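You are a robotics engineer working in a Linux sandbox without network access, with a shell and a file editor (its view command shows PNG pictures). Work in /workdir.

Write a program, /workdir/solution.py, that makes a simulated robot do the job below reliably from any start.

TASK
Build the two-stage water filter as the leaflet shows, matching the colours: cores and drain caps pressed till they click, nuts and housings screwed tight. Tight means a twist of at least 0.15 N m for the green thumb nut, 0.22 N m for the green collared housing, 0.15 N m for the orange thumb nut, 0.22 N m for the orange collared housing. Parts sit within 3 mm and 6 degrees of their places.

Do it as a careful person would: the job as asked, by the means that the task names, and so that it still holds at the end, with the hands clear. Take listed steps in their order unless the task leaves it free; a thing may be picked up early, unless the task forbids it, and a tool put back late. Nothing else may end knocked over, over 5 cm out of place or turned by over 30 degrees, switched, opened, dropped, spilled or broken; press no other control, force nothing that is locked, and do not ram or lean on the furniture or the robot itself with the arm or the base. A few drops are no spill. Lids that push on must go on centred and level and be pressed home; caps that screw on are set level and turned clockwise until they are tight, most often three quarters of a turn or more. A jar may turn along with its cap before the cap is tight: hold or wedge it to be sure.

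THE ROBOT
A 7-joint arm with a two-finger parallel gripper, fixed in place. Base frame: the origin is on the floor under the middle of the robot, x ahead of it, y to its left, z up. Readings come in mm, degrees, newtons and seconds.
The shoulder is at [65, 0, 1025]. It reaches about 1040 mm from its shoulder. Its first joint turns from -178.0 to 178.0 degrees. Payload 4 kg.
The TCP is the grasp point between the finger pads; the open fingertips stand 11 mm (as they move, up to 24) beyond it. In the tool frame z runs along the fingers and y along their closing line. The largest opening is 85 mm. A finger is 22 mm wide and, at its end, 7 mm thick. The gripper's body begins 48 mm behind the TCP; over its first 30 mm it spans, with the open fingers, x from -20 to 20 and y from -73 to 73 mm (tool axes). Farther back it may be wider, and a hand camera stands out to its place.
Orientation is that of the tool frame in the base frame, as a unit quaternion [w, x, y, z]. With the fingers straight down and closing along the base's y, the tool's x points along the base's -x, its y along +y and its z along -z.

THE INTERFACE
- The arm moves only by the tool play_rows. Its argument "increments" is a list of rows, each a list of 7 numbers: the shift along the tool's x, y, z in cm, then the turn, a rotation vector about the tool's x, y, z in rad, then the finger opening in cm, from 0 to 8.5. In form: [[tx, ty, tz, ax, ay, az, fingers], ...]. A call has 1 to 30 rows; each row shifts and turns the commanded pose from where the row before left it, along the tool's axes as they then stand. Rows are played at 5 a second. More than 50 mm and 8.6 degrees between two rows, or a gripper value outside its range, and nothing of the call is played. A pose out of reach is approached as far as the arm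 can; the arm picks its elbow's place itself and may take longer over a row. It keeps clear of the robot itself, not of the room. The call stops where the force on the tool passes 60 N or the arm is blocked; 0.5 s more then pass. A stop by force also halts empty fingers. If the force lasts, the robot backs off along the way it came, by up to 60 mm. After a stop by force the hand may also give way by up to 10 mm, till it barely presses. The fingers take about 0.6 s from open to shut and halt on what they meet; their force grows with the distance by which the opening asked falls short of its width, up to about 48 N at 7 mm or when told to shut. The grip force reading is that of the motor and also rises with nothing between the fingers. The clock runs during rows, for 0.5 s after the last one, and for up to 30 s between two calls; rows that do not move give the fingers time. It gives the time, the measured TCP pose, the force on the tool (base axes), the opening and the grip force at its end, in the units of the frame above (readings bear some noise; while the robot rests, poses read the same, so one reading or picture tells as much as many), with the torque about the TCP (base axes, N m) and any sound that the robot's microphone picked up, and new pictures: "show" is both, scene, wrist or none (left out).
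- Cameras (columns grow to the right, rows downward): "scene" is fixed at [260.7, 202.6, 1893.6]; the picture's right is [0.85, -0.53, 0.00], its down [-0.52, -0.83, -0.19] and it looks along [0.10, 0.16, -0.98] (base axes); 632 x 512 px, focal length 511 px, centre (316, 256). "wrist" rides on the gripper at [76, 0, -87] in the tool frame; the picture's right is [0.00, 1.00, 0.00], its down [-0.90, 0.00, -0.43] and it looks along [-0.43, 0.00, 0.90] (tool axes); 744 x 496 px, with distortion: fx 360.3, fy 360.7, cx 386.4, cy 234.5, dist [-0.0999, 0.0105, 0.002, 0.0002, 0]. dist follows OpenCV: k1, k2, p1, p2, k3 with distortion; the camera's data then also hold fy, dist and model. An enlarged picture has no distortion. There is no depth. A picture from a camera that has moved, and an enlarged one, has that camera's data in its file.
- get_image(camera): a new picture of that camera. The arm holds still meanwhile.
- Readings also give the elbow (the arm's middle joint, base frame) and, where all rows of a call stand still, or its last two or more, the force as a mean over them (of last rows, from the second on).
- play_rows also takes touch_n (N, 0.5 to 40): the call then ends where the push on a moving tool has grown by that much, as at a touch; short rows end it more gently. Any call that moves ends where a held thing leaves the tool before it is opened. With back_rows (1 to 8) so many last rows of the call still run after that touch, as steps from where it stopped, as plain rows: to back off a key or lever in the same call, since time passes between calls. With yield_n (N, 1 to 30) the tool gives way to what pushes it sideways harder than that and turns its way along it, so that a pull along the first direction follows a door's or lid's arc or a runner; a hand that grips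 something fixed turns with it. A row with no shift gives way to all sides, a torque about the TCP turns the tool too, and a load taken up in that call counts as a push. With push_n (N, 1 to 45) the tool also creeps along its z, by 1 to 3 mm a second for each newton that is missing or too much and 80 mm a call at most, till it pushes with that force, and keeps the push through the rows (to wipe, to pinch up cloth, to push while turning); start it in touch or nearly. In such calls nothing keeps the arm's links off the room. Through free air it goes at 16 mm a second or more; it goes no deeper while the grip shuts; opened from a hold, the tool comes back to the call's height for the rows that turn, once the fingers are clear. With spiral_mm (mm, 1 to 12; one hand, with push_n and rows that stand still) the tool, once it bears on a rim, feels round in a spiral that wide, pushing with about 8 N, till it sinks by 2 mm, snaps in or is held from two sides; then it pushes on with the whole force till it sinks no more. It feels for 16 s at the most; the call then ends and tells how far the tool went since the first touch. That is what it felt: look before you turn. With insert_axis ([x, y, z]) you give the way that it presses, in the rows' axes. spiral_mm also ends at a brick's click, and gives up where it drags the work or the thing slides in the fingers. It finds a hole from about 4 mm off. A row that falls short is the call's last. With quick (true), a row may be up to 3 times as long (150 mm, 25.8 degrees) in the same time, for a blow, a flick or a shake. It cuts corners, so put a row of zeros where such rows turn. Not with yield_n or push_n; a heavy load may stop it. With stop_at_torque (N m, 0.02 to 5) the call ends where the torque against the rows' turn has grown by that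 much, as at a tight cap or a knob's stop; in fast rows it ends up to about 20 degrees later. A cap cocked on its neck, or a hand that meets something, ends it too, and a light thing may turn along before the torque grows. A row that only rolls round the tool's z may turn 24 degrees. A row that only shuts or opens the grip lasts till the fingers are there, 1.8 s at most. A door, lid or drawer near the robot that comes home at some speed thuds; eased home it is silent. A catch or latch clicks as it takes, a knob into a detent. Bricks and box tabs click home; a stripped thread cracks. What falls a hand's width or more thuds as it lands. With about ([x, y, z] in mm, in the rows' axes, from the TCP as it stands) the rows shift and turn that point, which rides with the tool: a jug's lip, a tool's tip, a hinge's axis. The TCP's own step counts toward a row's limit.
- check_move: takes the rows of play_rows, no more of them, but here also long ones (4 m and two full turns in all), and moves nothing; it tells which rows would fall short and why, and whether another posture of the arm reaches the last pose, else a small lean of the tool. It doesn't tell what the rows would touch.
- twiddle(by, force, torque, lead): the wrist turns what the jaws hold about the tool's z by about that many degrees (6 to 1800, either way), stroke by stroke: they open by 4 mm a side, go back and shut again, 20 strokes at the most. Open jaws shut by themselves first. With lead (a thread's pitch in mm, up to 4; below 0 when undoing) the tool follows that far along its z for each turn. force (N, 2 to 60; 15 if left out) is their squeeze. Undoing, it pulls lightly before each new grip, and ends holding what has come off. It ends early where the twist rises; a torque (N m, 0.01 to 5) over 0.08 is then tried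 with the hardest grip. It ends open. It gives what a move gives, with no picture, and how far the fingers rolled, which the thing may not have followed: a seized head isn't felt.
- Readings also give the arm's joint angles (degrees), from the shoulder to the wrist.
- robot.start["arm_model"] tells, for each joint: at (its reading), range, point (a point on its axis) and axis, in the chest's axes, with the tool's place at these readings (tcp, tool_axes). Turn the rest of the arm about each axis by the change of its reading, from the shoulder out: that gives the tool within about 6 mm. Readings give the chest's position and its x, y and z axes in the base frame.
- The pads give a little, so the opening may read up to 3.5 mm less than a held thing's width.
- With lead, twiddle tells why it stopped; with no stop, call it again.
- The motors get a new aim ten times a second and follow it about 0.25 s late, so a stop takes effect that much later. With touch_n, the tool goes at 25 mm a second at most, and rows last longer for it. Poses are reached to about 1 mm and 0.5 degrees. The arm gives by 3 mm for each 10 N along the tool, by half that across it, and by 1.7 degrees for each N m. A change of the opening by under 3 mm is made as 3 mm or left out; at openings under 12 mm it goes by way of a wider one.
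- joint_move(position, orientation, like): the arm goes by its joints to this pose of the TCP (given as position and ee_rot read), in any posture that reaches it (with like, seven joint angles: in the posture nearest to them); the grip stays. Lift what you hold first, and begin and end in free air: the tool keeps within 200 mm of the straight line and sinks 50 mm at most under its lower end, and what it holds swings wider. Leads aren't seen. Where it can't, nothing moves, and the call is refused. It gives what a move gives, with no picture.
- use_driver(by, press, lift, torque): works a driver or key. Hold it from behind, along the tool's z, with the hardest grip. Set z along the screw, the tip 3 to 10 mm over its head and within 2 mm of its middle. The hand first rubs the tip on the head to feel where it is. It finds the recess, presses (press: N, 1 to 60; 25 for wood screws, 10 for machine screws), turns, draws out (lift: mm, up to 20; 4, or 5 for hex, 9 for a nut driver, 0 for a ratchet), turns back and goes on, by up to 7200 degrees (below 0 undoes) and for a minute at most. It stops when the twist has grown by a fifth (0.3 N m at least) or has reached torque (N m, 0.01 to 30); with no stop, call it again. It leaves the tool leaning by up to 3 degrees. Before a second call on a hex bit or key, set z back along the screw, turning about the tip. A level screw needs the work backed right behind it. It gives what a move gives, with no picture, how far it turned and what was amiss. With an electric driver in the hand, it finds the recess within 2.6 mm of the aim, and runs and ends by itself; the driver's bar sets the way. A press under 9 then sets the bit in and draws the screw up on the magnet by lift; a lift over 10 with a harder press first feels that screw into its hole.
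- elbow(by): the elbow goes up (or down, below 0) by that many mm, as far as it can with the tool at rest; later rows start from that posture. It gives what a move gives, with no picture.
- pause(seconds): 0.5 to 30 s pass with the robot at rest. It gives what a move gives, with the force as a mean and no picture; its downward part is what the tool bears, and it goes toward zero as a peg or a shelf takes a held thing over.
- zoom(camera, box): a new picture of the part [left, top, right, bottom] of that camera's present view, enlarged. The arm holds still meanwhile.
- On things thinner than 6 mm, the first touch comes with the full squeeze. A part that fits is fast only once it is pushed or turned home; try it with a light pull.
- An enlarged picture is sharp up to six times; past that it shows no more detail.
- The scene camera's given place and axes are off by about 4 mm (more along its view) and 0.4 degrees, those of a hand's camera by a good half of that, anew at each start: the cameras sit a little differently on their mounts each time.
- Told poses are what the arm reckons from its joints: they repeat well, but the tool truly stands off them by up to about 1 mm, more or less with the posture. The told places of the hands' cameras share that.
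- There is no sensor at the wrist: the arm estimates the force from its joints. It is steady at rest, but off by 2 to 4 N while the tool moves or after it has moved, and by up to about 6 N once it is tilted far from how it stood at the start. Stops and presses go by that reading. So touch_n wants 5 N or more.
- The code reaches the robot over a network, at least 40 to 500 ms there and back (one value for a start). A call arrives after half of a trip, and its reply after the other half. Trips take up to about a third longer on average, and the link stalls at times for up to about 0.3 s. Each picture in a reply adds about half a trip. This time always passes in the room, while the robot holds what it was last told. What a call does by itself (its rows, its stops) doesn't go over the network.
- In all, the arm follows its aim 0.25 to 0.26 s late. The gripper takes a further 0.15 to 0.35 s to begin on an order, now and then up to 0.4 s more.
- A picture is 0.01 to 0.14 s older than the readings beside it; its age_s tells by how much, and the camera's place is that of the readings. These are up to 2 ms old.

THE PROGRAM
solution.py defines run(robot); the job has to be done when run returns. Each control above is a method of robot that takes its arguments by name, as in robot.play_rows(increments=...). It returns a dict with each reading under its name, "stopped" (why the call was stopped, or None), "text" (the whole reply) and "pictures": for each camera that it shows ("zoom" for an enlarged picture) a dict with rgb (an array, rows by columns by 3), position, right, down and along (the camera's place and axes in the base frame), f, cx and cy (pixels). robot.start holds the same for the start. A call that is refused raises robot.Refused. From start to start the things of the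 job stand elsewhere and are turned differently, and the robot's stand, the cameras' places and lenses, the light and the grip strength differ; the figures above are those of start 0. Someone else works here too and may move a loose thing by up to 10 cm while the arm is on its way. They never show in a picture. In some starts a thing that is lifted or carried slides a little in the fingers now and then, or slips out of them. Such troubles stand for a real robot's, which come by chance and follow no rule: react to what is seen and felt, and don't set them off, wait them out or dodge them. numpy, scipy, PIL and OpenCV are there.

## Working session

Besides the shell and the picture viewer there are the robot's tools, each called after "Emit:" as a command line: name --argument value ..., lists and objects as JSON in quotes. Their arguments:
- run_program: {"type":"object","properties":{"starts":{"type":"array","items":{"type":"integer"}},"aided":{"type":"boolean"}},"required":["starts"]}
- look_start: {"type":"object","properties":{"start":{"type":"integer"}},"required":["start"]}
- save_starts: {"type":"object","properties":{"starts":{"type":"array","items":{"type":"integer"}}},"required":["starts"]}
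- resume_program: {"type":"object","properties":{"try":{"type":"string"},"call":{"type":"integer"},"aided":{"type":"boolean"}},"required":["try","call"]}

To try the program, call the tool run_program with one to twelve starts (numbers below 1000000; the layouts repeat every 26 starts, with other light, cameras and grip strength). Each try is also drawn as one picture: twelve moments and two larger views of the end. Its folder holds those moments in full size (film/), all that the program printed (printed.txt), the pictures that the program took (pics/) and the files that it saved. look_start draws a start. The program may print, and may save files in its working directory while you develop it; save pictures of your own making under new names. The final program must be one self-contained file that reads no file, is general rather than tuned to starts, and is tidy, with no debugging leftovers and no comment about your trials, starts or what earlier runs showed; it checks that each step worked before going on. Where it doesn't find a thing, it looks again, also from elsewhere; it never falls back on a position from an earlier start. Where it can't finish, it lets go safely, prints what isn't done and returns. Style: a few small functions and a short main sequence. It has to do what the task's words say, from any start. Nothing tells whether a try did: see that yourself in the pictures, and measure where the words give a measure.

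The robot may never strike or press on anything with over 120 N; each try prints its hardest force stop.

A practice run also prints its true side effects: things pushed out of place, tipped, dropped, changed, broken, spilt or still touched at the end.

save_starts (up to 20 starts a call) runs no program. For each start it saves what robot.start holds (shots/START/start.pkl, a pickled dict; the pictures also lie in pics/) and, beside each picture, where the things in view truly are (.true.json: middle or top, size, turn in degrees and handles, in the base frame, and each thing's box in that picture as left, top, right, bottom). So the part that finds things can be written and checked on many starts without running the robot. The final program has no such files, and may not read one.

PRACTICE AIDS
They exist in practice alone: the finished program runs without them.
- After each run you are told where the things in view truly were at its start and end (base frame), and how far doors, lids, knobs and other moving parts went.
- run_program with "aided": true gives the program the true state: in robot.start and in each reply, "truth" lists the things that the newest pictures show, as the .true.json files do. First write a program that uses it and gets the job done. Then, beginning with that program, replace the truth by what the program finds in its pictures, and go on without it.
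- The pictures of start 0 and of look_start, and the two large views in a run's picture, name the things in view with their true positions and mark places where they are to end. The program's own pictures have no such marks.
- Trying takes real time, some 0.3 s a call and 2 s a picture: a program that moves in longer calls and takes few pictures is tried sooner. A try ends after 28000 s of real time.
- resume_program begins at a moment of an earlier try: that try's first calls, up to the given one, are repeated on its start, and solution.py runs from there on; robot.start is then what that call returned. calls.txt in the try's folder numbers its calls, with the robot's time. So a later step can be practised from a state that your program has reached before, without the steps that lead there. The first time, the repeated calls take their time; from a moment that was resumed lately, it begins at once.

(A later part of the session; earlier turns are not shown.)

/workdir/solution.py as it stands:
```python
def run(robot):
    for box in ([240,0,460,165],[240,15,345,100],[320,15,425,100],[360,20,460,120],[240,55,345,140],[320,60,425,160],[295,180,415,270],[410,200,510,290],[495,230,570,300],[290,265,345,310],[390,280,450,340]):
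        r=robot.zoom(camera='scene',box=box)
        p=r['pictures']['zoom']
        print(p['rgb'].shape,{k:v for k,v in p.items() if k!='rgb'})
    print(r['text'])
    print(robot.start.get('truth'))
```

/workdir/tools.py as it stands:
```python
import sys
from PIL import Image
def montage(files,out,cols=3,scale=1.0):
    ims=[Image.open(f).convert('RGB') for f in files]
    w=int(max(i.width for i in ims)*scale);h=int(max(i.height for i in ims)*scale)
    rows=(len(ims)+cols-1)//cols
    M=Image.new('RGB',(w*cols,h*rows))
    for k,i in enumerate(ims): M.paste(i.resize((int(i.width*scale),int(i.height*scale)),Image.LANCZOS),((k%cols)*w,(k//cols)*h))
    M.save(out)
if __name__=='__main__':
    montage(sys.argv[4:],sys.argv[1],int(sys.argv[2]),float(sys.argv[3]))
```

View /tmp/a.png

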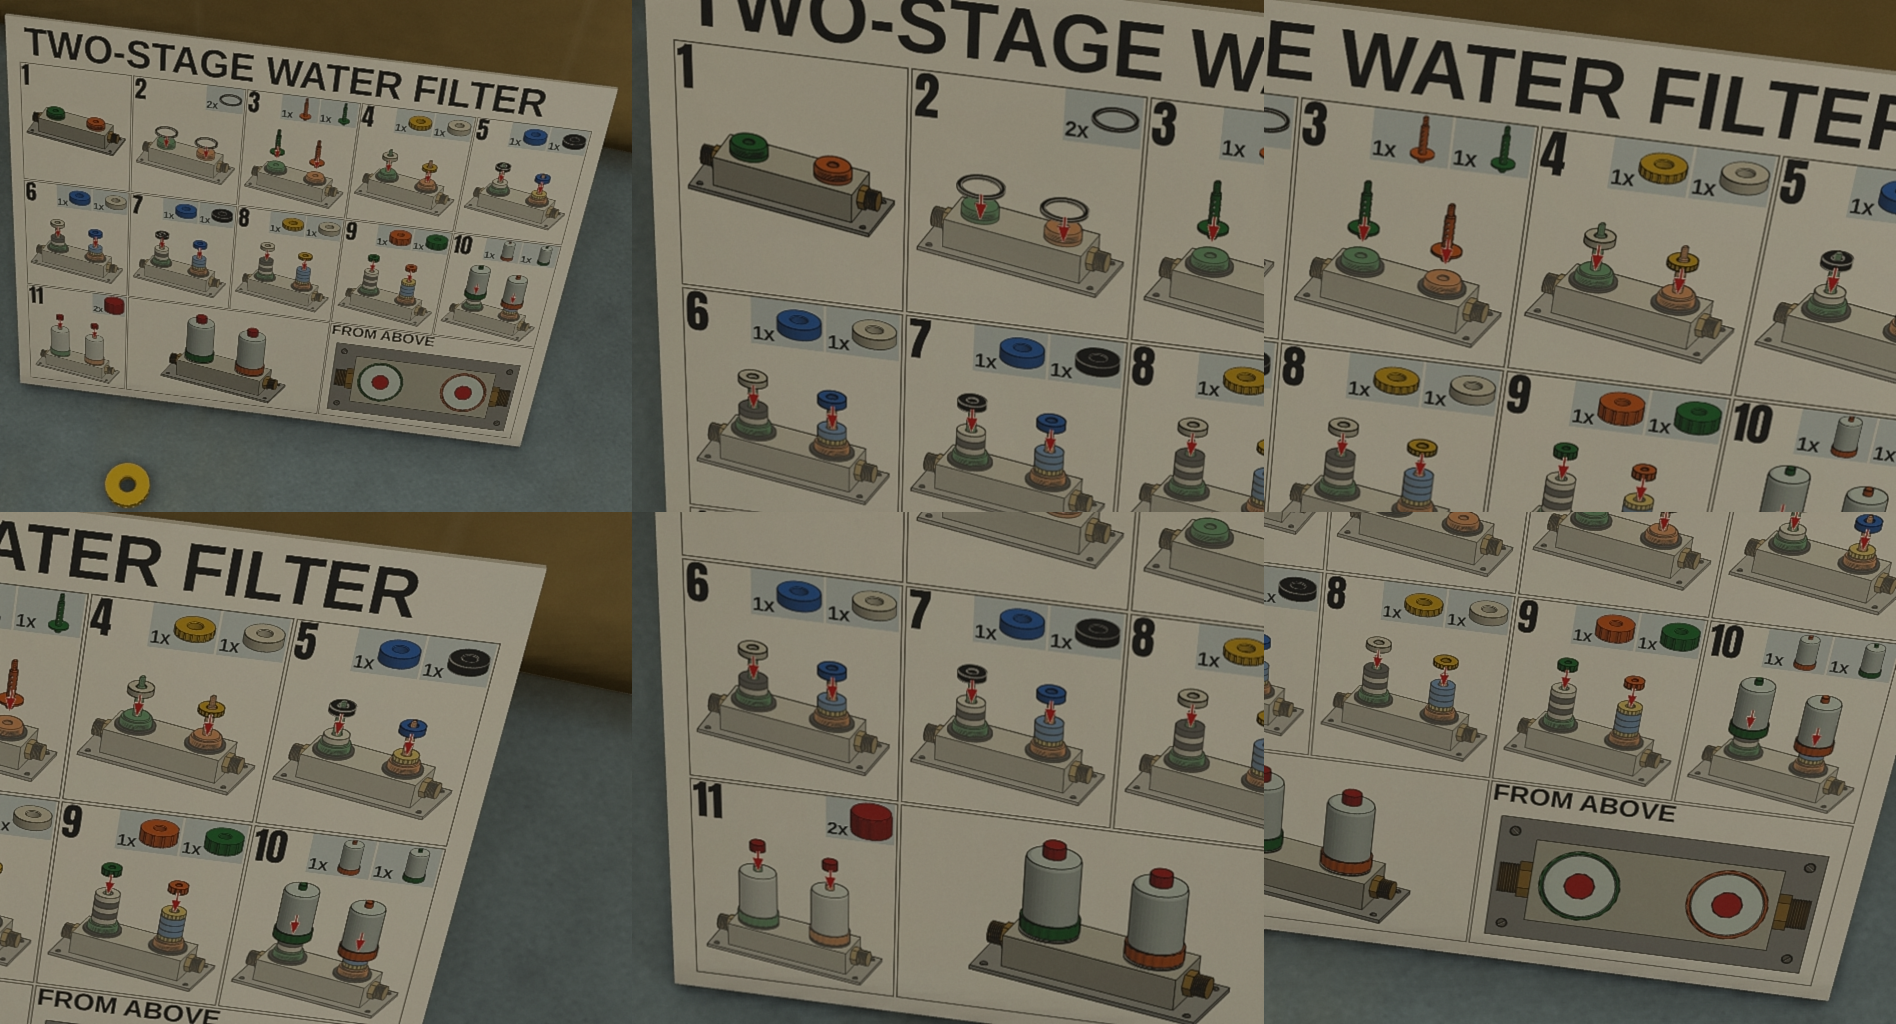

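View /tmp/b.png

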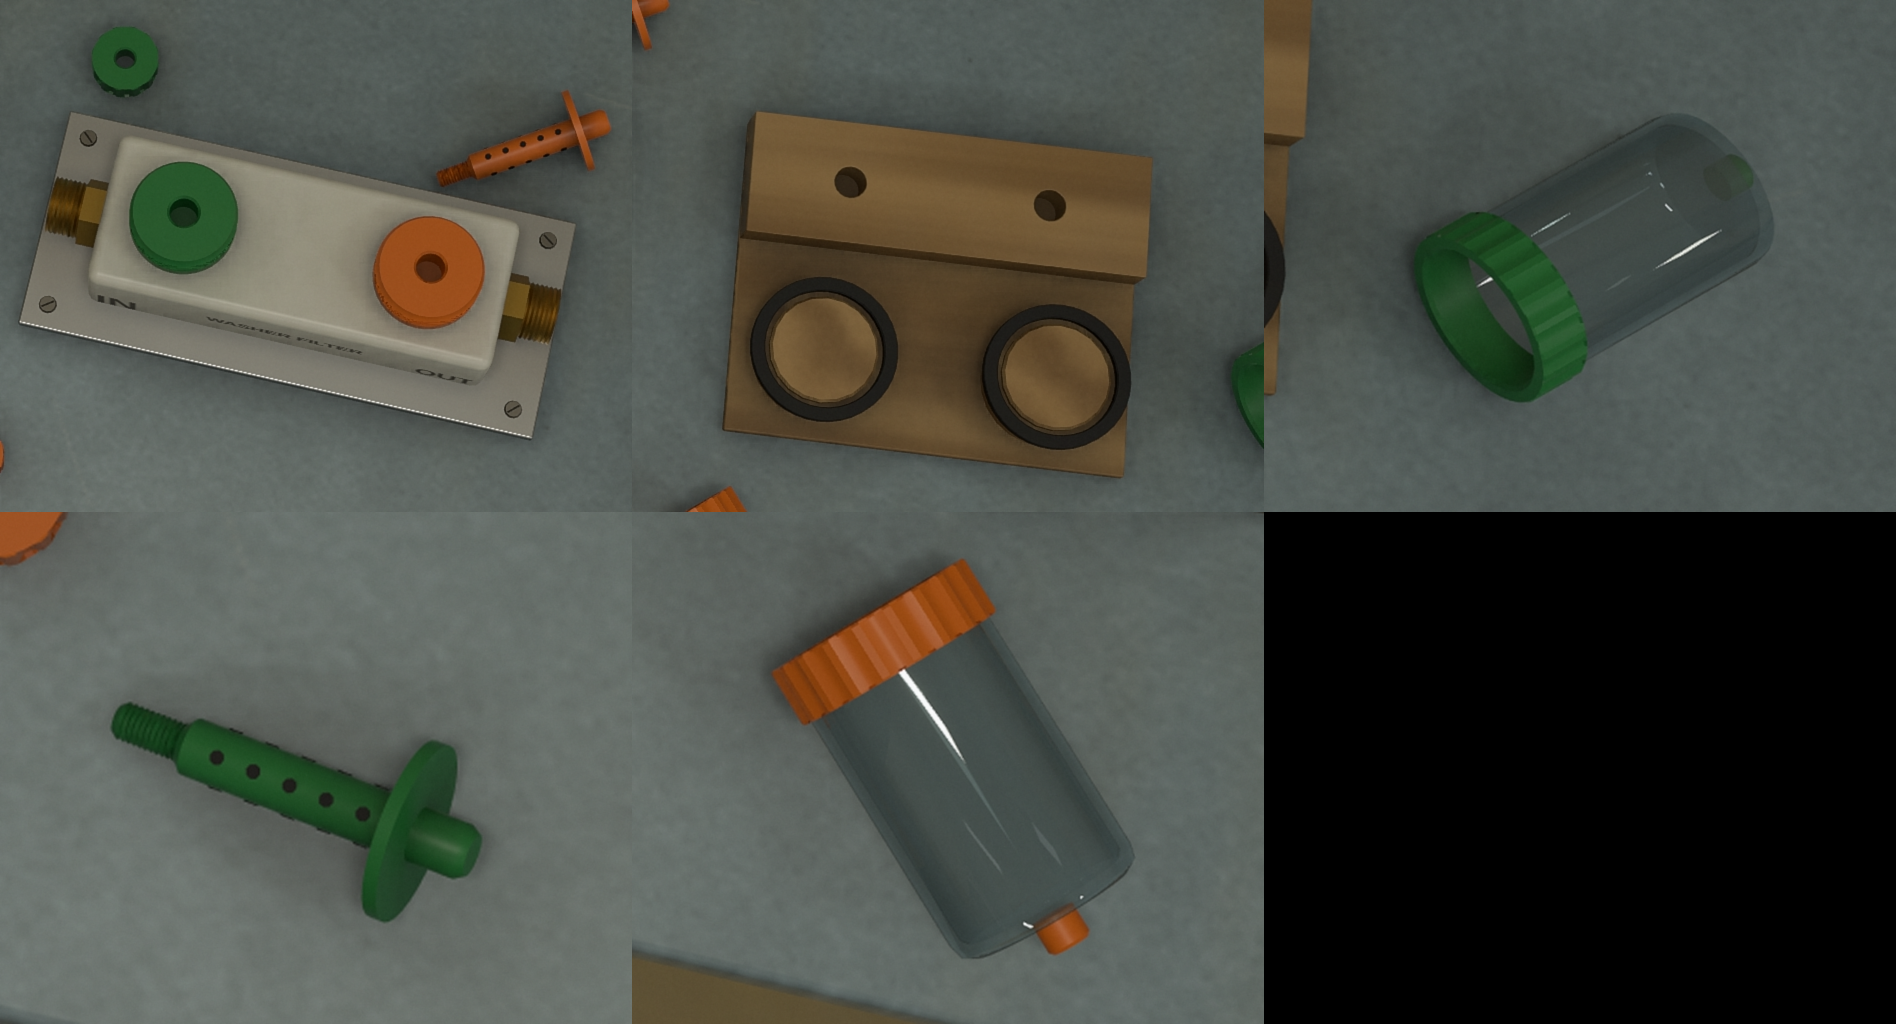

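```bash
cd /workdir; python3 -c "
import json,glob,collections
d=collections.defaultdict(list)
for i in range(13):
  for c in ('scene','wrist'):
    j=json.load(open(f'shots/{i}/pics/000_{c}.true.json'))
    for t in j['things']:
        d[t['name']].append((i,t))
    print(i,c,len(j['things']),[k for k in j if k!='things'])
for n,l in d.items():
    print(n,len(l),set(tuple(t['size']) for i,t in l), set(k for i,t in l for k in t))
    if 'core' in n or 'housing' in n and 'seal' not in n or len(l)<14:
        seen=set()
        for i,t in l:
            if i in seen: continue
            seen.add(i); print('    ',i,{k:v for k,v in t.items() if k not in('name','box')})
"

```

```text
0 scene 16 ['time_s']
0 wrist 16 ['time_s']
1 scene 16 ['time_s']
1 wrist 16 ['time_s']
2 scene 16 ['time_s']
2 wrist 16 ['time_s']
3 scene 16 ['time_s']
3 wrist 16 ['time_s']
4 scene 16 ['time_s']
4 wrist 16 ['time_s']
5 scene 16 ['time_s']
5 wrist 16 ['time_s']
6 scene 16 ['time_s']
6 wrist 16 ['time_s']
7 scene 16 ['time_s']
7 wrist 16 ['time_s']
8 scene 16 ['time_s']
8 wrist 16 ['time_s']
9 scene 16 ['time_s']
9 wrist 16 ['time_s']
10 scene 16 ['time_s']
10 wrist 16 ['time_s']
11 scene 16 ['time_s']
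11 wrist 16 ['time_s']
12 scene 16 ['time_s']
12 wrist 16 ['time_s']
housing seal 52 {(58.0, 57.0, 4.0)} {'name', 'box', 'foot_top_z', 'yaw', 'tilt', 'centre', 'size'}
white felt pad 78 {(37.0, 35.0, 10.0)} {'name', 'box', 'foot_top_z', 'yaw', 'tilt', 'centre', 'size'}
black carbon disc 52 {(37.0, 35.0, 10.0)} {'name', 'box', 'foot_top_z', 'yaw', 'tilt', 'centre', 'size'}
yellow strainer disc 52 {(37.0, 35.0, 8.0)} {'name', 'box', 'foot_top_z', 'yaw', 'tilt', 'centre', 'size'}
blue softener ring 78 {(37.0, 35.0, 11.0)} {'name', 'box', 'foot_top_z', 'yaw', 'tilt', 'centre', 'size'}
green core tube 26 {(37.0, 37.0, 78.0)} {'name', 'box', 'foot_top_z', 'yaw', 'tilt', 'centre', 'size'}
     0 {'centre': [338.0, 336.0, 752.0], 'size': [37.0, 37.0, 78.0], 'yaw': 160.0, 'tilt': 103, 'foot_top_z': [723.0, 782.0]}
     1 {'centre': [728.0, 227.0, 752.0], 'size': [37.0, 37.0, 78.0], 'yaw': -44.0, 'tilt': 103, 'foot_top_z': [719.0, 785.0]}
     2 {'centre': [444.0, 181.0, 752.0], 'size': [37.0, 37.0, 78.0], 'yaw': -129.0, 'tilt': 103, 'foot_top_z': [719.0, 785.0]}
     3 {'centre': [562.0, 457.0, 752.0], 'size': [37.0, 37.0, 78.0], 'yaw': 95.0, 'tilt': 103, 'foot_top_z': [719.0, 785.0]}
     4 {'centre': [556.0, 97.0, 752.0], 'size': [37.0, 37.0, 78.0], 'yaw': -87.0, 'tilt': 103, 'foot_top_z': [719.0, 785.0]}
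     5 {'centre': [673.0, 17.0, 752.0], 'size': [37.0, 37.0, 78.0], 'yaw': 93.0, 'tilt': 103, 'foot_top_z': [719.0, 785.0]}
     6 {'centre': [507.0, 502.0, 752.0], 'size': [37.0, 37.0, 78.0], 'yaw': -46.0, 'tilt': 103, 'foot_top_z': [719.0, 785.0]}
     7 {'centre': [742.0, 252.0, 753.0], 'size': [37.0, 37.0, 78.0], 'yaw': 42.0, 'tilt': 103, 'foot_top_z': [720.0, 785.0]}
     8 {'centre': [640.0, 453.0, 752.0], 'size': [37.0, 37.0, 78.0], 'yaw': 108.0, 'tilt': 103, 'foot_top_z': [719.0, 785.0]}
     9 {'centre': [422.0, 183.0, 752.0], 'size': [37.0, 37.0, 78.0], 'yaw': -41.0, 'tilt': 103, 'foot_top_z': [719.0, 785.0]}
     10 {'centre': [662.0, 67.0, 752.0], 'size': [37.0, 37.0, 78.0], 'yaw': -151.0, 'tilt': 103, 'foot_top_z': [719.0, 785.0]}
     11 {'centre': [555.0, 427.0, 752.0], 'size': [37.0, 37.0, 78.0], 'yaw': -87.0, 'tilt': 103, 'foot_top_z': [719.0, 785.0]}
     12 {'centre': [577.0, 453.0, 752.0], 'size': [37.0, 37.0, 78.0], 'yaw': 168.0, 'tilt': 103, 'foot_top_z': [719.0, 785.0]}
green thumb nut 26 {(30.0, 29.0, 11.0)} {'name', 'box', 'foot_top_z', 'yaw', 'tilt', 'centre', 'size'}
green collared housing 26 {(58.0, 58.0, 98.0)} {'name', 'box', 'foot_top_z', 'yaw', 'tilt', 'centre', 'size'}
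     0 {'centre': [787.0, 122.0, 768.0], 'size': [58.0, 58.0, 98.0], 'yaw': -3.0, 'tilt': 92, 'foot_top_z': [737.0, 798.0]}
     1 {'centre': [465.0, 47.0, 768.0], 'size': [58.0, 58.0, 98.0], 'yaw': -141.0, 'tilt': 92, 'foot_top_z': [737.0, 798.0]}
     2 {'centre': [760.0, 253.0, 768.0], 'size': [58.0, 58.0, 98.0], 'yaw': 29.0, 'tilt': 92, 'foot_top_z': [737.0, 798.0]}
     3 {'centre': [544.0, 98.0, 768.0], 'size': [58.0, 58.0, 98.0], 'yaw': -96.0, 'tilt': 92, 'foot_top_z': [737.0, 798.0]}
     4 {'centre': [646.0, 367.0, 768.0], 'size': [58.0, 58.0, 98.0], 'yaw': 17.0, 'tilt': 92, 'foot_top_z': [737.0, 798.0]}
     5 {'centre': [390.0, -120.0, 768.0], 'size': [58.0, 58.0, 98.0], 'yaw': -118.0, 'tilt': 92, 'foot_top_z': [737.0, 798.0]}
     6 {'centre': [747.0, 354.0, 768.0], 'size': [58.0, 58.0, 98.0], 'yaw': 121.0, 'tilt': 92, 'foot_top_z': [737.0, 798.0]}
     7 {'centre': [638.0, 141.0, 768.0], 'size': [58.0, 58.0, 98.0], 'yaw': 141.0, 'tilt': 92, 'foot_top_z': [737.0, 798.0]}
     8 {'centre': [607.0, 123.0, 768.0], 'size': [58.0, 58.0, 98.0], 'yaw': 109.0, 'tilt': 92, 'foot_top_z': [737.0, 798.0]}
     9 {'centre': [672.0, 352.0, 768.0], 'size': [58.0, 58.0, 98.0], 'yaw': -148.0, 'tilt': 92, 'foot_top_z': [737.0, 798.0]}
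     10 {'centre': [372.0, -140.0, 768.0], 'size': [58.0, 58.0, 98.0], 'yaw': 96.0, 'tilt': 92, 'foot_top_z': [737.0, 798.0]}
     11 {'centre': [611.0, 77.0, 768.0], 'size': [58.0, 58.0, 98.0], 'yaw': 41.0, 'tilt': 92, 'foot_top_z': [737.0, 798.0]}
     12 {'centre': [747.0, -28.0, 768.0], 'size': [58.0, 58.0, 98.0], 'yaw': -173.0, 'tilt': 92, 'foot_top_z': [737.0, 798.0]}
red drain cap 26 {(22.0, 22.0, 14.0)} {'name', 'box', 'foot_top_z', 'yaw', 'tilt', 'centre', 'size'}
```

View /workdir/runs/002_start0/film.png

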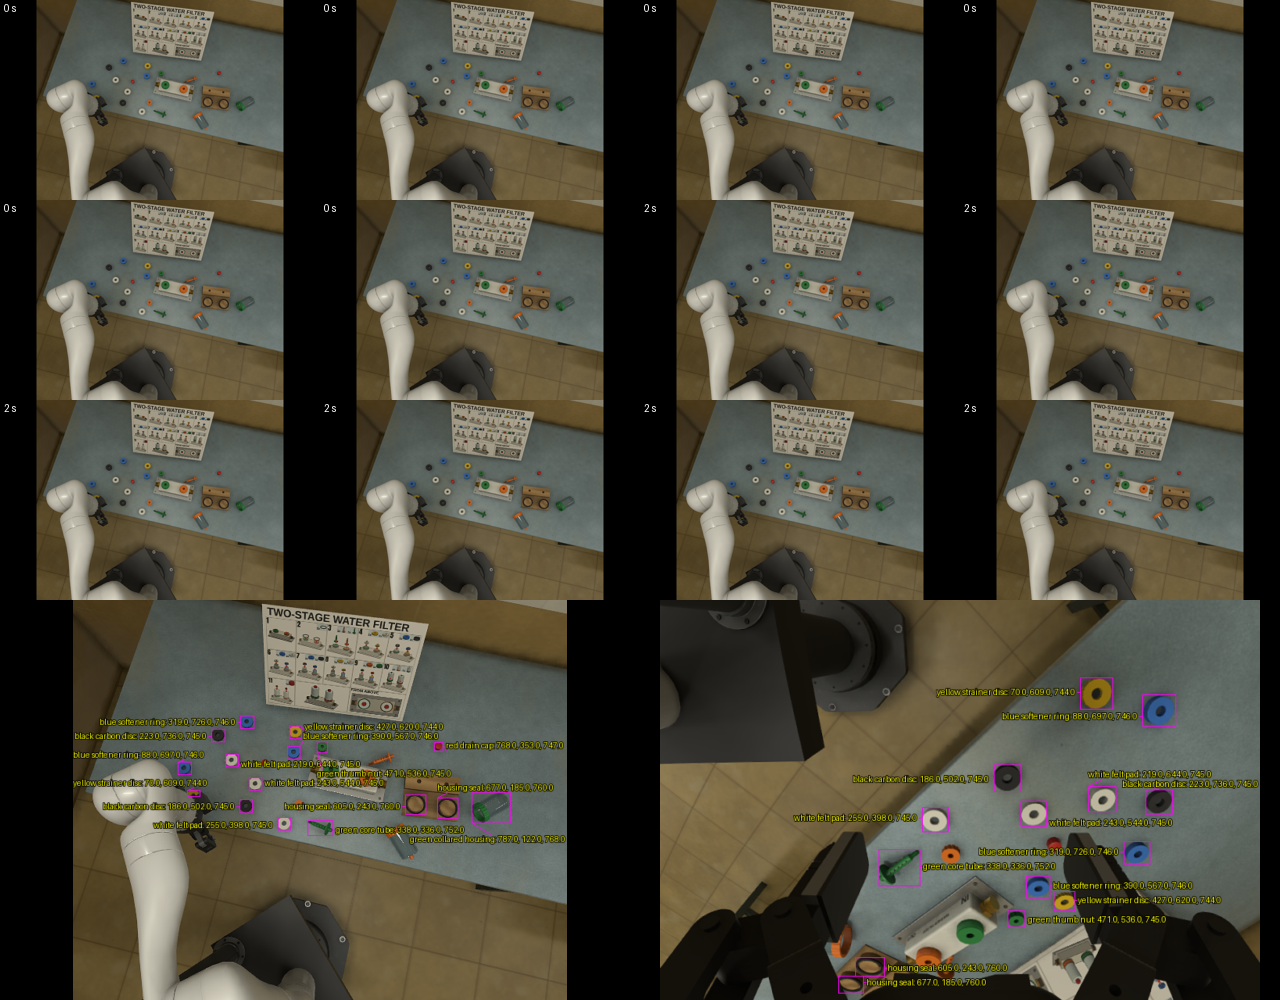

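```bash
cd /workdir; cat > geo.py <<'E'
import json, numpy as np, cv2
def load(run,idx,kind=None):
    import glob
    f=sorted(glob.glob(f'{run}/pics/{idx:03d}_{kind or "*"}.png'))[0]
    c=json.load(open(f[:-4]+'.json'))
    c={k:(np.array(v) if isinstance(v,list) else v) for k,v in c.items()}
    c['rgb']=cv2.imread(f)[:,:,::-1].copy()
    return c
def ray(c,u,v):
    x=(u-c['cx'])/c['f'];y=(v-c['cy'])/c.get('fy',c['f'])
    if 'dist' in c:
        x,y=cv2.undistortPoints(np.array([[[x,y]]],float),np.eye(3),c['dist'])[0,0]
    return c['along']+x*c['right']+y*c['down']
def onz(c,u,v,z):
    d=ray(c,u,v);return c['position']+d*(z-c['position'][2])/d[2]
E
python3 -c "
from geo import *
r='runs/002_start0'
c=load(r,7)
for n,(u,v) in dict(g=(184,213),o=(430,268),gl=(130,213),gr=(238,213)).items(): print(n,onz(c,u,v,790))
c=load(r,8)
for n,(u,v) in dict(h1=(218,182),h2=(418,205),s1=(192,349),s2=(425,377)).items(): print(n,onz(c,u,v,762))
c=load(r,11)
print(onz(c,250,130,768),onz(c,430,415,768))
import pickle
for i in range(13):
    j=json.load(open(f'shots/{i}/pics/000_scene.true.json'))
    print(i,sorted([int(np.hypot(t['centre'][0]-65,t['centre'][1])) for t in j['things']]))
"
cat > lib0.py <<'E'
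import time, numpy as np
from scipy.spatial.transform import Rotation as Rot
Z=np.array([0,0,1.])
def rot(axis,deg): 
    a=np.array(axis,float); return Rot.from_rotvec(a/np.linalg.norm(a)*np.radians(deg)).as_matrix()
def down(yaw,lean=0):
    "tool z down; tool x (camera side) points along azimuth yaw; lean>0 swings fingertips toward the camera side"
    return rot(Z,yaw)@np.diag([1.,-1,-1])@rot([0,1,0],lean)
class Arm:
    def __init__(s,robot):
        s.r=robot; s.take(robot.start); s.grip=85.
    def take(s,r):
        s.last=r
        if 'position' in r:
            s.p=np.array(r['position'],float); q=r['ee_rot']; s.R=Rot.from_quat([q[1],q[2],q[3],q[0]]).as_matrix()
        return r
    def rows(s,p,R,grip,step=40,turn=8):
        rv=Rot.from_matrix(s.R.T@R).as_rotvec()
        n=max(1,int(np.ceil(max(np.linalg.norm(p-s.p)/step,np.degrees(np.linalg.norm(rv))/turn))))
        out=[];Rc=s.R
        for i in range(n):
            out.append([*(Rc.T@(p-s.p)/n/10),*(rv/n),grip/10]); Rc=Rc@Rot.from_rotvec(rv/n).as_matrix()
        return [[float(x) for x in r] for r in out]
    def go(s,p=None,R=None,grip=None,step=40,turn=8,hold=0,**kw):
        p=s.p if p is None else np.array(p,float); R=s.R if R is None else R
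        if grip is not None: s.grip=grip
        rows=s.rows(p,R,s.grip,step,turn)+[[0,0,0,0,0,0,s.grip/10]]*hold
        while rows:
            t=time.time()
            r=s.take(s.r.play_rows(increments=rows[:30],show='none',**kw)); rows=rows[30:]
            if r['stopped']: break
        print('go',np.round(p,1),'err',np.round(s.p-p,2),np.round(np.degrees(Rot.from_matrix(s.R@R.T).as_rotvec()),2),'F',r['wrist_force'],'gap',r['finger_gap'],r['gripper_force'],'q',r['joint angles'],r['stopped'],'t',r['t'],'real %.1f'%(time.time()-t))
        return r
    def zoom(s,cam,pt,half):
        c=s.r.get_image(camera=cam)['pictures'][cam] if cam=='wrist' else s.r.start['pictures']['scene']
        d=np.array(pt)-c['position']; z=d@c['along']; u=c['cx']+c['f']*(d@c['right'])/z; v=c['cy']+c['f']*(d@c['down'])/z
        h=half*c['f']/z; H,W=c['rgb'].shape[:2]
        box=[max(0,u-h*W/H),max(0,v-h),min(W,u+h*W/H),min(H,v+h)]
        return s.r.zoom(camera=cam,box=[int(b) for b in box])['pictures']['zoom']
E
cat > exp.py <<'E'
def run(robot):
    a=Arm(robot)
    a.go([300,400,950],down(225))
    print(a.last['text'])
    g=np.array([455,462,790.]);o=np.array([528,386,790.])
    m=(g+o)/2
    a.go([*m[:2],880],down(225))
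    t=time.time();a.zoom('wrist',m,70);print('pic',time.time()-t)
    u=np.array([.707,.707,0])
    a.go([*(m-110*u)[:2],830],down(225,-45))
    a.zoom('wrist',m,60)
    a.go(a.p+[0,0,100])
    s=np.array([641,214,760.])
    a.go([*(s-90*u)[:2],900],down(225,-45))
    a.go([*(s-90*u)[:2],815],down(225,-45))
    a.zoom('wrist',s,50)
    a.zoom('wrist',[605,243,760],28)
    a.go(a.p+[0,0,100])
    for g in (85,70,58,50,37,30,22,11,0):
        a.go(grip=g,hold=4); robot.get_image(camera='wrist')
E
cat lib0.py exp.py > solution.py
```

```text
g [448.33379115 444.17924755 790.        ]
o [523.60534734 368.82224539 790.        ]
gl [428.91496704 456.31229188 790.        ]
gr [467.75261526 432.04620322 790.        ]
h1 [651.87419876 284.02356479 762.        ]
h2 [714.2566959  233.90485069 762.        ]
s1 [604.41095841 233.56049347 762.        ]
s2 [676.06170054 175.53435894 762.        ]
[510.65020786 201.02069338 768.        ] [508.68602665 115.94284944 768.        ]
0 [432, 441, 516, 572, 592, 609, 639, 653, 662, 672, 697, 717, 732, 752, 769, 786]
1 [331, 402, 402, 404, 411, 509, 515, 516, 552, 560, 570, 581, 584, 590, 642, 700]
2 [420, 451, 459, 490, 507, 545, 555, 578, 597, 607, 615, 623, 638, 654, 658, 739]
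3 [393, 439, 458, 488, 498, 542, 576, 584, 623, 631, 647, 672, 675, 677, 701, 757]
4 [351, 403, 419, 429, 453, 500, 528, 578, 617, 636, 638, 650, 654, 679, 687, 735]
5 [284, 346, 389, 402, 461, 568, 592, 608, 629, 641, 681, 682, 714, 735, 773, 844]
6 [395, 421, 423, 436, 522, 558, 561, 625, 635, 643, 668, 705, 716, 722, 768, 784]
7 [351, 357, 377, 478, 512, 531, 551, 585, 590, 612, 613, 654, 722, 735, 792, 812]
8 [491, 524, 551, 555, 570, 571, 605, 627, 629, 659, 706, 715, 730, 732, 767, 802]
9 [401, 422, 449, 485, 512, 512, 544, 560, 657, 673, 682, 689, 701, 744, 761, 819]
10 [332, 337, 413, 415, 416, 600, 609, 623, 627, 648, 656, 687, 710, 721, 765, 814]
11 [461, 462, 471, 483, 522, 551, 581, 607, 633, 649, 673, 688, 695, 701, 723, 798]
12 [392, 421, 428, 513, 521, 545, 575, 603, 647, 673, 677, 677, 682, 683, 694, 746]
```

```bash
cd /workdir; sed -i 's/g=np.array(\[455,462,790.\]);o=np.array(\[528,386,790.\])/g=np.array([449,453,790.]);o=np.array([524,378,790.])/; s/a.go(\[\*(m-110\*u)\[:2\],830\],down(225,-45))/a.go([*(m-70*u)[:2],830],down(225,-45))/' exp.py; cat lib0.py exp.py > solution.py
```

```text
(no output)
```

Emit:
run_program --starts '[0]'

```text
start 0: the program ran to its end; ended at 33 s after 33 calls; force stops 0; side effects: none; picture: runs/003_start0/film.png
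truly, at the start (base frame, mm): housing seal middle [605.0, 243.0, 760.0], turned -39.0 degrees; white felt pad middle [243.0, 544.0, 745.0], turned 120.0 degrees; black carbon disc middle [223.0, 736.0, 745.0], turned -144.0 degrees; white felt pad middle [219.0, 644.0, 745.0], turned 17.0 degrees; black carbon disc middle [186.0, 502.0, 745.0], turned 137.0 degrees; white felt pad middle [255.0, 398.0, 745.0], turned -39.0 degrees; housing seal middle [677.0, 185.0, 760.0], turned -39.0 degrees; yellow strainer disc middle [70.0, 609.0, 744.0], turned -139.0 degrees; blue softener ring middle [88.0, 697.0, 746.0], turned 117.0 degrees; blue softener ring middle [319.0, 726.0, 746.0], turned -118.0 degrees; blue softener ring middle [390.0, 567.0, 746.0], turned -130.0 degrees; yellow strainer disc middle [427.0, 620.0, 744.0], turned -119.0 degrees; green core tube middle [338.0, 336.0, 752.0], turned 160.0 degrees; green thumb nut middle [471.0, 536.0, 745.0], turned -48.0 degrees; green collared housing middle [787.0, 122.0, 768.0], turned -3.0 degrees; red drain cap middle [768.0, 353.0, 747.0], turned -109.0 degrees
truly, at the end (base frame, mm): housing seal middle [605.0, 243.0, 760.0], turned -39.0 degrees; white felt pad middle [243.0, 544.0, 745.0], turned 120.0 degrees; black carbon disc middle [223.0, 736.0, 745.0], turned -144.0 degrees; white felt pad middle [219.0, 644.0, 745.0], turned 17.0 degrees; black carbon disc middle [186.0, 502.0, 745.0], turned 137.0 degrees; white felt pad middle [255.0, 398.0, 745.0], turned -39.0 degrees; housing seal middle [677.0, 185.0, 760.0], turned -39.0 degrees; yellow strainer disc middle [70.0, 609.0, 744.0], turned -139.0 degrees; blue softener ring middle [88.0, 697.0, 746.0], turned 117.0 degrees; blue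 softener ring middle [319.0, 726.0, 746.0], turned -118.0 degrees; blue softener ring middle [390.0, 567.0, 746.0], turned -130.0 degrees; yellow strainer disc middle [427.0, 620.0, 744.0], turned -119.0 degrees; green core tube middle [338.0, 336.0, 752.0], turned 160.0 degrees; green thumb nut middle [471.0, 536.0, 745.0], turned -48.0 degrees; green collared housing middle [787.0, 122.0, 768.0], turned -3.0 degrees; red drain cap middle [768.0, 353.0, 747.0], turned -109.0 degrees
's z of: [360.0, -60.0]
chest position: [-0.1, 0.1, 1024.9]
chest axes: [[1.0, 0.0, 0.0], [0.0, 1.0, 0.0], [0.0, 0.0, 1.0]]
go [486.5 415.5 880. ] err [ 0.4 -0.6  0.6] [ 0.04 -0.11  0.03] F [-2.2, 0.8, -1.6] gap 85.1 0.1 q [34.6, 48.4, -20.2, 66.1, 16.3, 68.0, 170.6] None t 3.4 real 0.8
pic 1.4396710395812988
go [437. 366. 830.] err [-0.81 -0.31  1.2 ] [-0.11 -0.35 -0.17] F [-1.0, -0.1, -0.1] gap 85.1 0.0 q [68.3, 41.0, 33.9, 134.4, 26.4, -41.2, 146.3] None t 6.5 real 1.3
go [436.2 365.7 931.2] err [ 0.6 -0.4 -0.7] [ 0.04  0.02 -0.1 ] F [-0.5, 0.9, 0.5] gap 85.1 0.0 q [67.3, 21.7, 30.2, 130.0, 37.9, -18.9, 140.2] None t 8.2 real 0.6
go [577.4 150.4 900. ] err [ 0.23  0.93 -0.4 ] [0.34 0.23 0.08] F [0.1, 0.4, 1.0] gap 85.1 0.0 q [21.4, 31.7, 30.6, 121.5, 80.8, -46.5, 131.6] None t 10.2 real 1.0
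go [577.4 150.4 815. ] err [ 0.33 -1.57 -0.1 ] [-0.07 -0.17 -0.16] F [-1.5, 0.0, 0.5] gap 85.1 0.0 q [19.1, 44.6, 28.2, 123.9, 64.6, -52.7, 149.3] None t 11.4 real 0.6
go [577.7 148.8 914.9] err [-0.3  0.9 -0.2] [-0.24  0.02 -0.06] F [-1.5, 0.5, 1.6] gap 85.1 0.1 q [21.2, 29.1, 29.8, 120.9, 84.0, -44.4, 128.5] None t 13.6 real 0.6
go [577.4 149.7 914.7] err [0.5 0.4 0. ] [0.1  0.04 0.04] F [-1.6, 0.1, 1.9] gap 85.1 0.1 q [21.1, 29.2, 29.7, 120.8, 83.9, -44.5, 128.5] None t 15.2 real 0.7
go [577.9 150.1 914.7] err [0.  0.  0.1] [0. 0. 0.] F [-1.6, 0.1, 1.9] gap 69.9 0.1 q [21.2, 29.2, 29.7, 120.8, 83.9, -44.5, 128.5] None t 17.6 real 1.0
go [577.9 150.1 914.8] err [0. 0. 0.] [0. 0. 0.] F [-1.6, 0.1, 1.9] gap 58.3 0.0 q [21.2, 29.2, 29.7, 120.8, 83.9, -44.5, 128.5] None t 19.9 real 0.9
go [577.9 150.1 914.8] err [0. 0. 0.] [0. 0. 0.] F [-1.5, 0.1, 1.9] gap 50.4 0.0 q [21.2, 29.2, 29.7, 120.8, 83.9, -44.5, 128.5] None t 21.9 real 0.9
go [577.9 150.1 914.8] err [0. 0. 0.] [0. 0. 0.] F [-1.4, 0.1, 1.9] gap 37.2 0.0 q [21.2, 29.2, 29.7, 120.8, 83.9, -44.5, 128.5] None t 24.2 real 1.0
go [577.9 150.1 914.8] err [0. 0. 0.] [0. 0. 0.] F [-1.5, 0.0, 1.9] gap 30.4 0.0 q [21.2, 29.2, 29.7, 120.8, 83.9, -44.5, 128.5] None t 26.2 real 0.9
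go [577.9 150.1 914.8] err [0. 0. 0.] [0. 0. 0.] F [-1.5, 0.0, 2.0] gap 22.4 0.0 q [21.1, 29.2, 29.7, 120.8, 83.9, -44.5, 128.5] None t 28.4 real 1.0
go [577.9 150.1 914.8] err [0. 0. 0.] [0. 0. 0.] F [-1.5, 0.0, 2.0] gap 11.2 0.0 q [21.1, 29.2, 29.7, 120.8, 83.9, -44.5, 128.5] None t 30.7 real 0.9
go [577.9 150.1 914.8] err [0. 0. 0.] [0. 0. 0.] F [-1.6, 0.0, 1.9] gap 0.0 35.7 q [21.1, 29.2, 29.7, 120.8, 83.9, -44.5, 128.5] None t 33.0 real 0.8
```

```bash
cd /workdir; head -20 runs/003_start0/printed.txt; ls runs/003_start0/pics/*.png; P=runs/003_start0/pics; python3 tools.py /tmp/a.png 2 1.2 $P/*_zoom.png
```

```text
go [300. 400. 950.] err [0.4 0.2 0.1] [0.08 0.41 0.18] F [-1.2, 0.3, -1.1] gap 85.1 0.1 q [47.0, 27.8, -17.6, 89.9, 8.6, 63.8, 158.7] None t 1.8 real 0.9
t: 1.8
position: [300.4, 400.2, 950.1]
ee_rot: [-0.003, -0.384, 0.923, 0.002]
wrist_force: [-1.2, 0.3, -1.1]
moment: [-0.15, -0.32, 0.08]
finger_gap: 85.1
gripper_force: 0.1
joint angles: [47.0, 27.8, -17.6, 89.9, 8.6, 63.8, 158.7]
elbow: [197.0, 138.0, 1398.1]
joints allow a turn about the tool's z of: [360.0, -60.0]
chest position: [-0.1, 0.1, 1024.9]
chest axes: [[1.0, 0.0, 0.0], [0.0, 1.0, 0.0], [0.0, 0.0, 1.0]]
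go [486.5 415.5 880. ] err [ 0.4 -0.6  0.6] [ 0.04 -0.11  0.03] F [-2.2, 0.8, -1.6] gap 85.1 0.1 q [34.6, 48.4, -20.2, 66.1, 16.3, 68.0, 170.6] None t 3.4 real 0.8
pic 1.4396710395812988
go [437. 366. 830.] err [-0.81 -0.31  1.2 ] [-0.11 -0.35 -0.17] F [-1.0, -0.1, -0.1] gap 85.1 0.0 q [68.3, 41.0, 33.9, 134.4, 26.4, -41.2, 146.3] None t 6.5 real 1.3
go [436.2 365.7 931.2] err [ 0.6 -0.4 -0.7] [ 0.04  0.02 -0.1 ] F [-0.5, 0.9, 0.5] gap 85.1 0.0 q [67.3, 21.7, 30.2, 130.0, 37.9, -18.9, 140.2] None t 8.2 real 0.6
go [577.4 150.4 900. ] err [ 0.23  0.93 -0.4 ] [0.34 0.23 0.08] F [0.1, 0.4, 1.0] gap 85.1 0.0 q [21.4, 31.7, 30.6, 121.5, 80.8, -46.5, 131.6] None t 10.2 real 1.0
go [577.4 150.4 815. ] err [ 0.33 -1.57 -0.1 ] [-0.07 -0.17 -0.16] F [-1.5, 0.0, 0.5] gap 85.1 0.0 q [19.1, 44.6, 28.2, 123.9, 64.6, -52.7, 149.3] None t 11.4 real 0.6
go [577.7 148.8 914.9] err [-0.3  0.9 -0.2] [-0.24  0.02 -0.06] F [-1.5, 0.5, 1.6] gap 85.1 0.1 q [21.2, 29.1, 29.8, 120.9, 84.0, -44.4, 128.5] None t 13.6 real 0.6
runs/003_start0/pics/000_scene.png
runs/003_start0/pics/000_wrist.png
runs/003_start0/pics/003_wrist.png
runs/003_start0/pics/004_zoom.png
runs/003_start0/pics/007_wrist.png
runs/003_start0/pics/008_zoom.png
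runs/003_start0/pics/012_wrist.png
runs/003_start0/pics/014_zoom.png
runs/003_start0/pics/015_wrist.png
runs/003_start0/pics/016_zoom.png
runs/003_start0/pics/019_wrist.png
runs/003_start0/pics/022_wrist.png
runs/003_start0/pics/024_wrist.png
runs/003_start0/pics/026_wrist.png
runs/003_start0/pics/029_wrist.png
runs/003_start0/pics/031_wrist.png
runs/003_start0/pics/033_wrist.png
runs/003_start0/pics/036_wrist.png
runs/003_start0/pics/038_wrist.png
```

View /tmp/a.png

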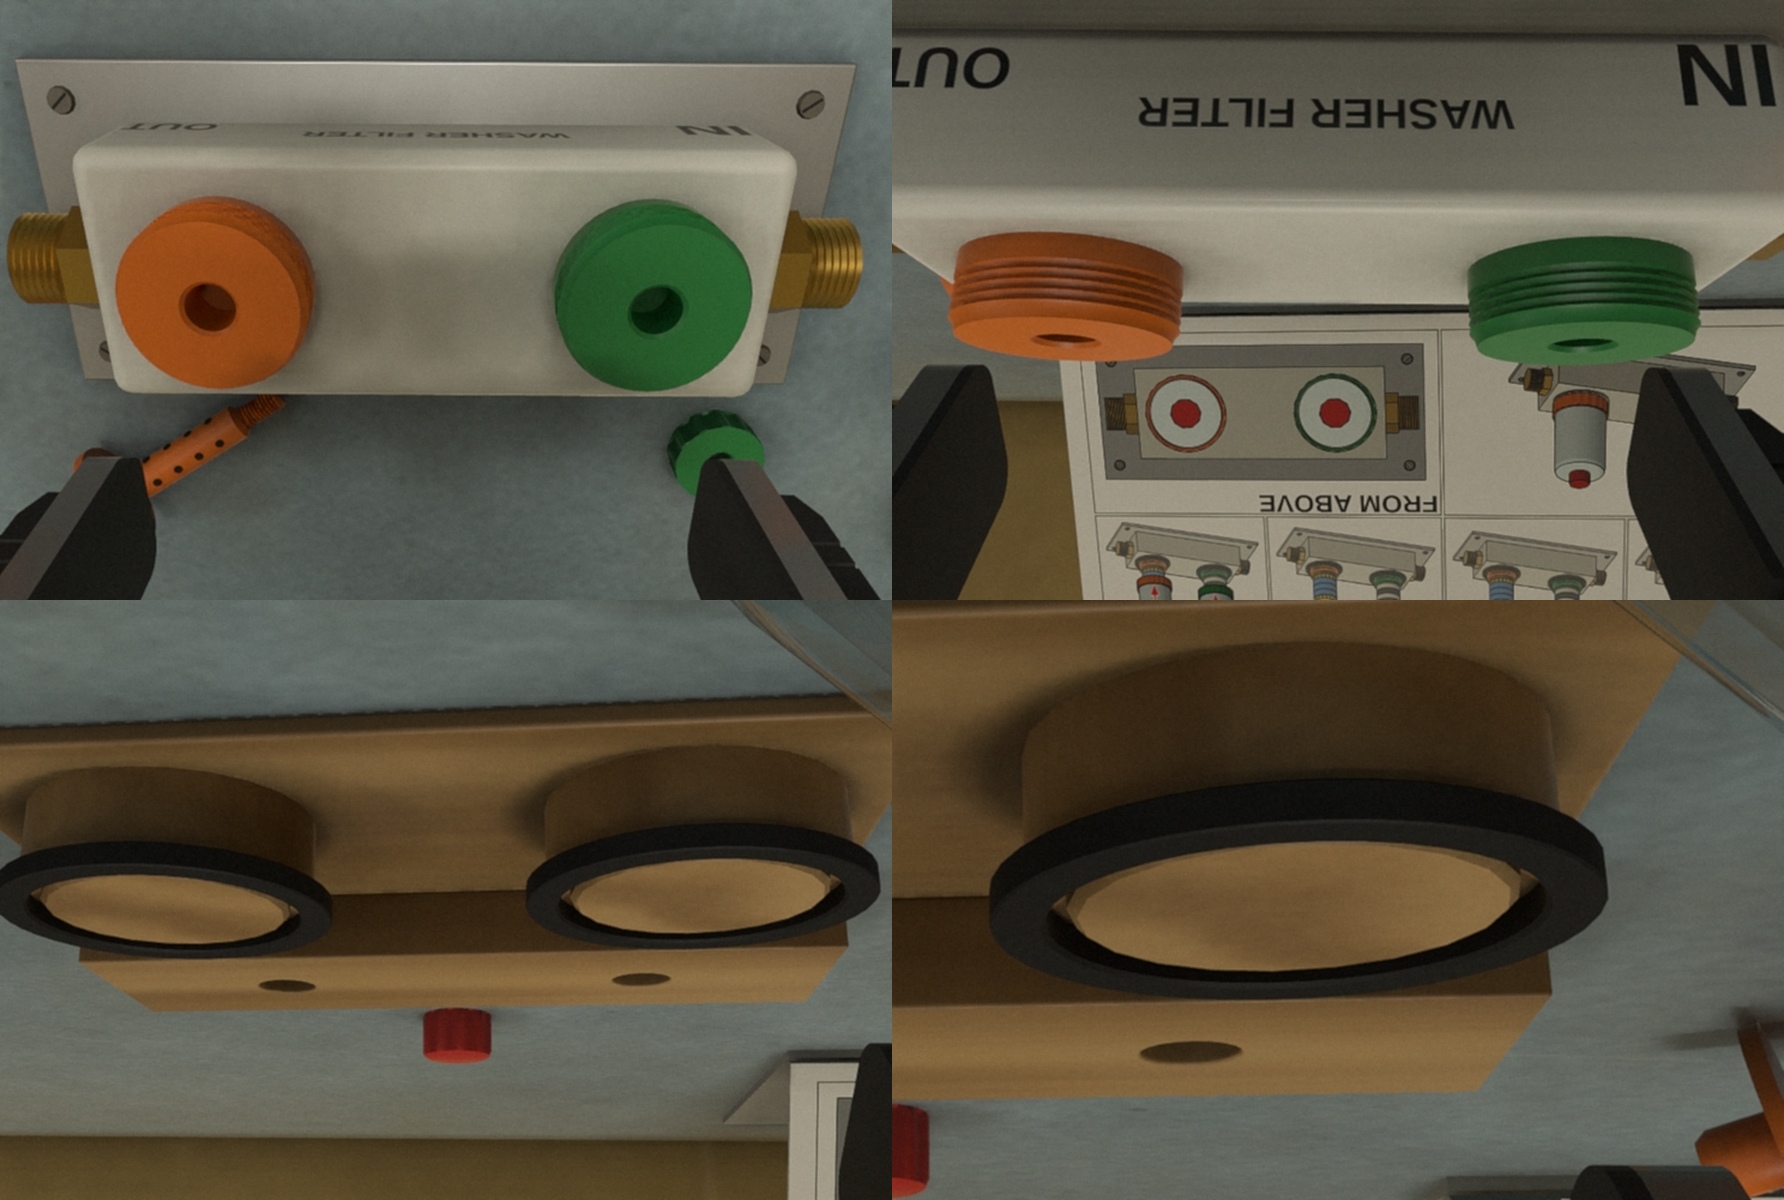

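```bash
cd /workdir; P=runs/003_start0/pics; python3 tools.py /tmp/a.png 3 0.8 $P/003_wrist.png $P/019_wrist.png $P/024_wrist.png $P/029_wrist.png $P/036_wrist.png $P/038_wrist.png
python3 -c "
from geo import *
r='runs/003_start0'
def tri(l):
    A=np.zeros((3,3));b=np.zeros(3)
    for c,u,v in l:
        d=ray(c,u,v);d/=np.linalg.norm(d);M=np.eye(3)-np.outer(d,d);A+=M;b+=M@c['position']
    return np.linalg.solve(A,b)
c1=load(r,4);c2=load(r,8)
s=1/1.2
o=tri([(c1,208*s,307*s),(c2,(1067-892)*s,341*s)]);g=tri([(c1,657*s,309*s),(c2,(1584-892)*s,346*s)])
print(o,g,np.linalg.norm(o-g))
z=o[2]
print('hole d',np.linalg.norm(onz(c1,179*s,307*s,z)-onz(c1,237*s,307*s,z)), np.linalg.norm(onz(c1,184*s,307*s,z-1)-onz(c1,234*s,307*s,z-1)))
print('boss d',np.linalg.norm(onz(c1,117*s,300*s,z)-onz(c1,301*s,300*s,z)))
# side view: vertical extents at the near side of the green boss
n=c2['position']-g;n[2]=0;n/=np.linalg.norm(n)
def onplane(c,u,v,p,n):
    d=ray(c,u,v);return c['position']+d*((p-c['position'])@n)/(d@n)
for v in (237,265,312,328): print(onplane(c2,(1600-892)*s,v*s,g+22.3*n,n))
print(np.linalg.norm(onplane(c2,(1467-892)*s,300*s,g,n)-onplane(c2,(1699-892)*s,300*s,g,n)))
c3=load(r,16);sp=np.array([605,243,762.]);n=c3['position']-sp;n[2]=0;n/=np.linalg.norm(n)
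for u in (990,1048,1060,1525,1545,1607): print(onplane(c3,(u-892)*s,(900-600)*s,sp,n))
print(onz(c3,(1190-892)*s,(1052-600)*s,762),onz(c3,(1140-892)*s,(1052-600)*s,762))
c0=load('runs/002_start0',8)
c4=load(r,14)
print(tri([(c4,641*s,(980-600)*s),(c0,218,182)]),tri([(c4,287*s,(986-600)*s),(c0,418,205)]))
"

```

```text
[523.62714865 373.93194766 799.6884584 ] [449.31912827 448.2657445  800.27324844] 105.10726532981829
hole d 13.669347449421142 11.85373368942445
boss d 43.180643738157045
[434.47791437 431.05699261 784.67814179]
[434.88729328 430.82364499 790.03464443]
[435.55665172 430.442108   798.79283927]
[435.77958391 430.31503576 801.70978698]
46.08317593678137
[633.14853755 225.63072497 757.48988245]
[628.21271094 228.67641534 757.9034607 ]
[627.19947656 229.30163954 757.98836071]
[589.92206936 252.30395491 761.11187495]
[588.40100182 253.24254152 761.23932685]
[583.72632916 256.12708481 761.63102272]
[645.84721656 275.75305592 762.        ] [650.06245417 271.63335591 762.        ]
[652.44924489 284.35084281 759.54339837] [714.15464653 235.18632048 759.20578613]
```

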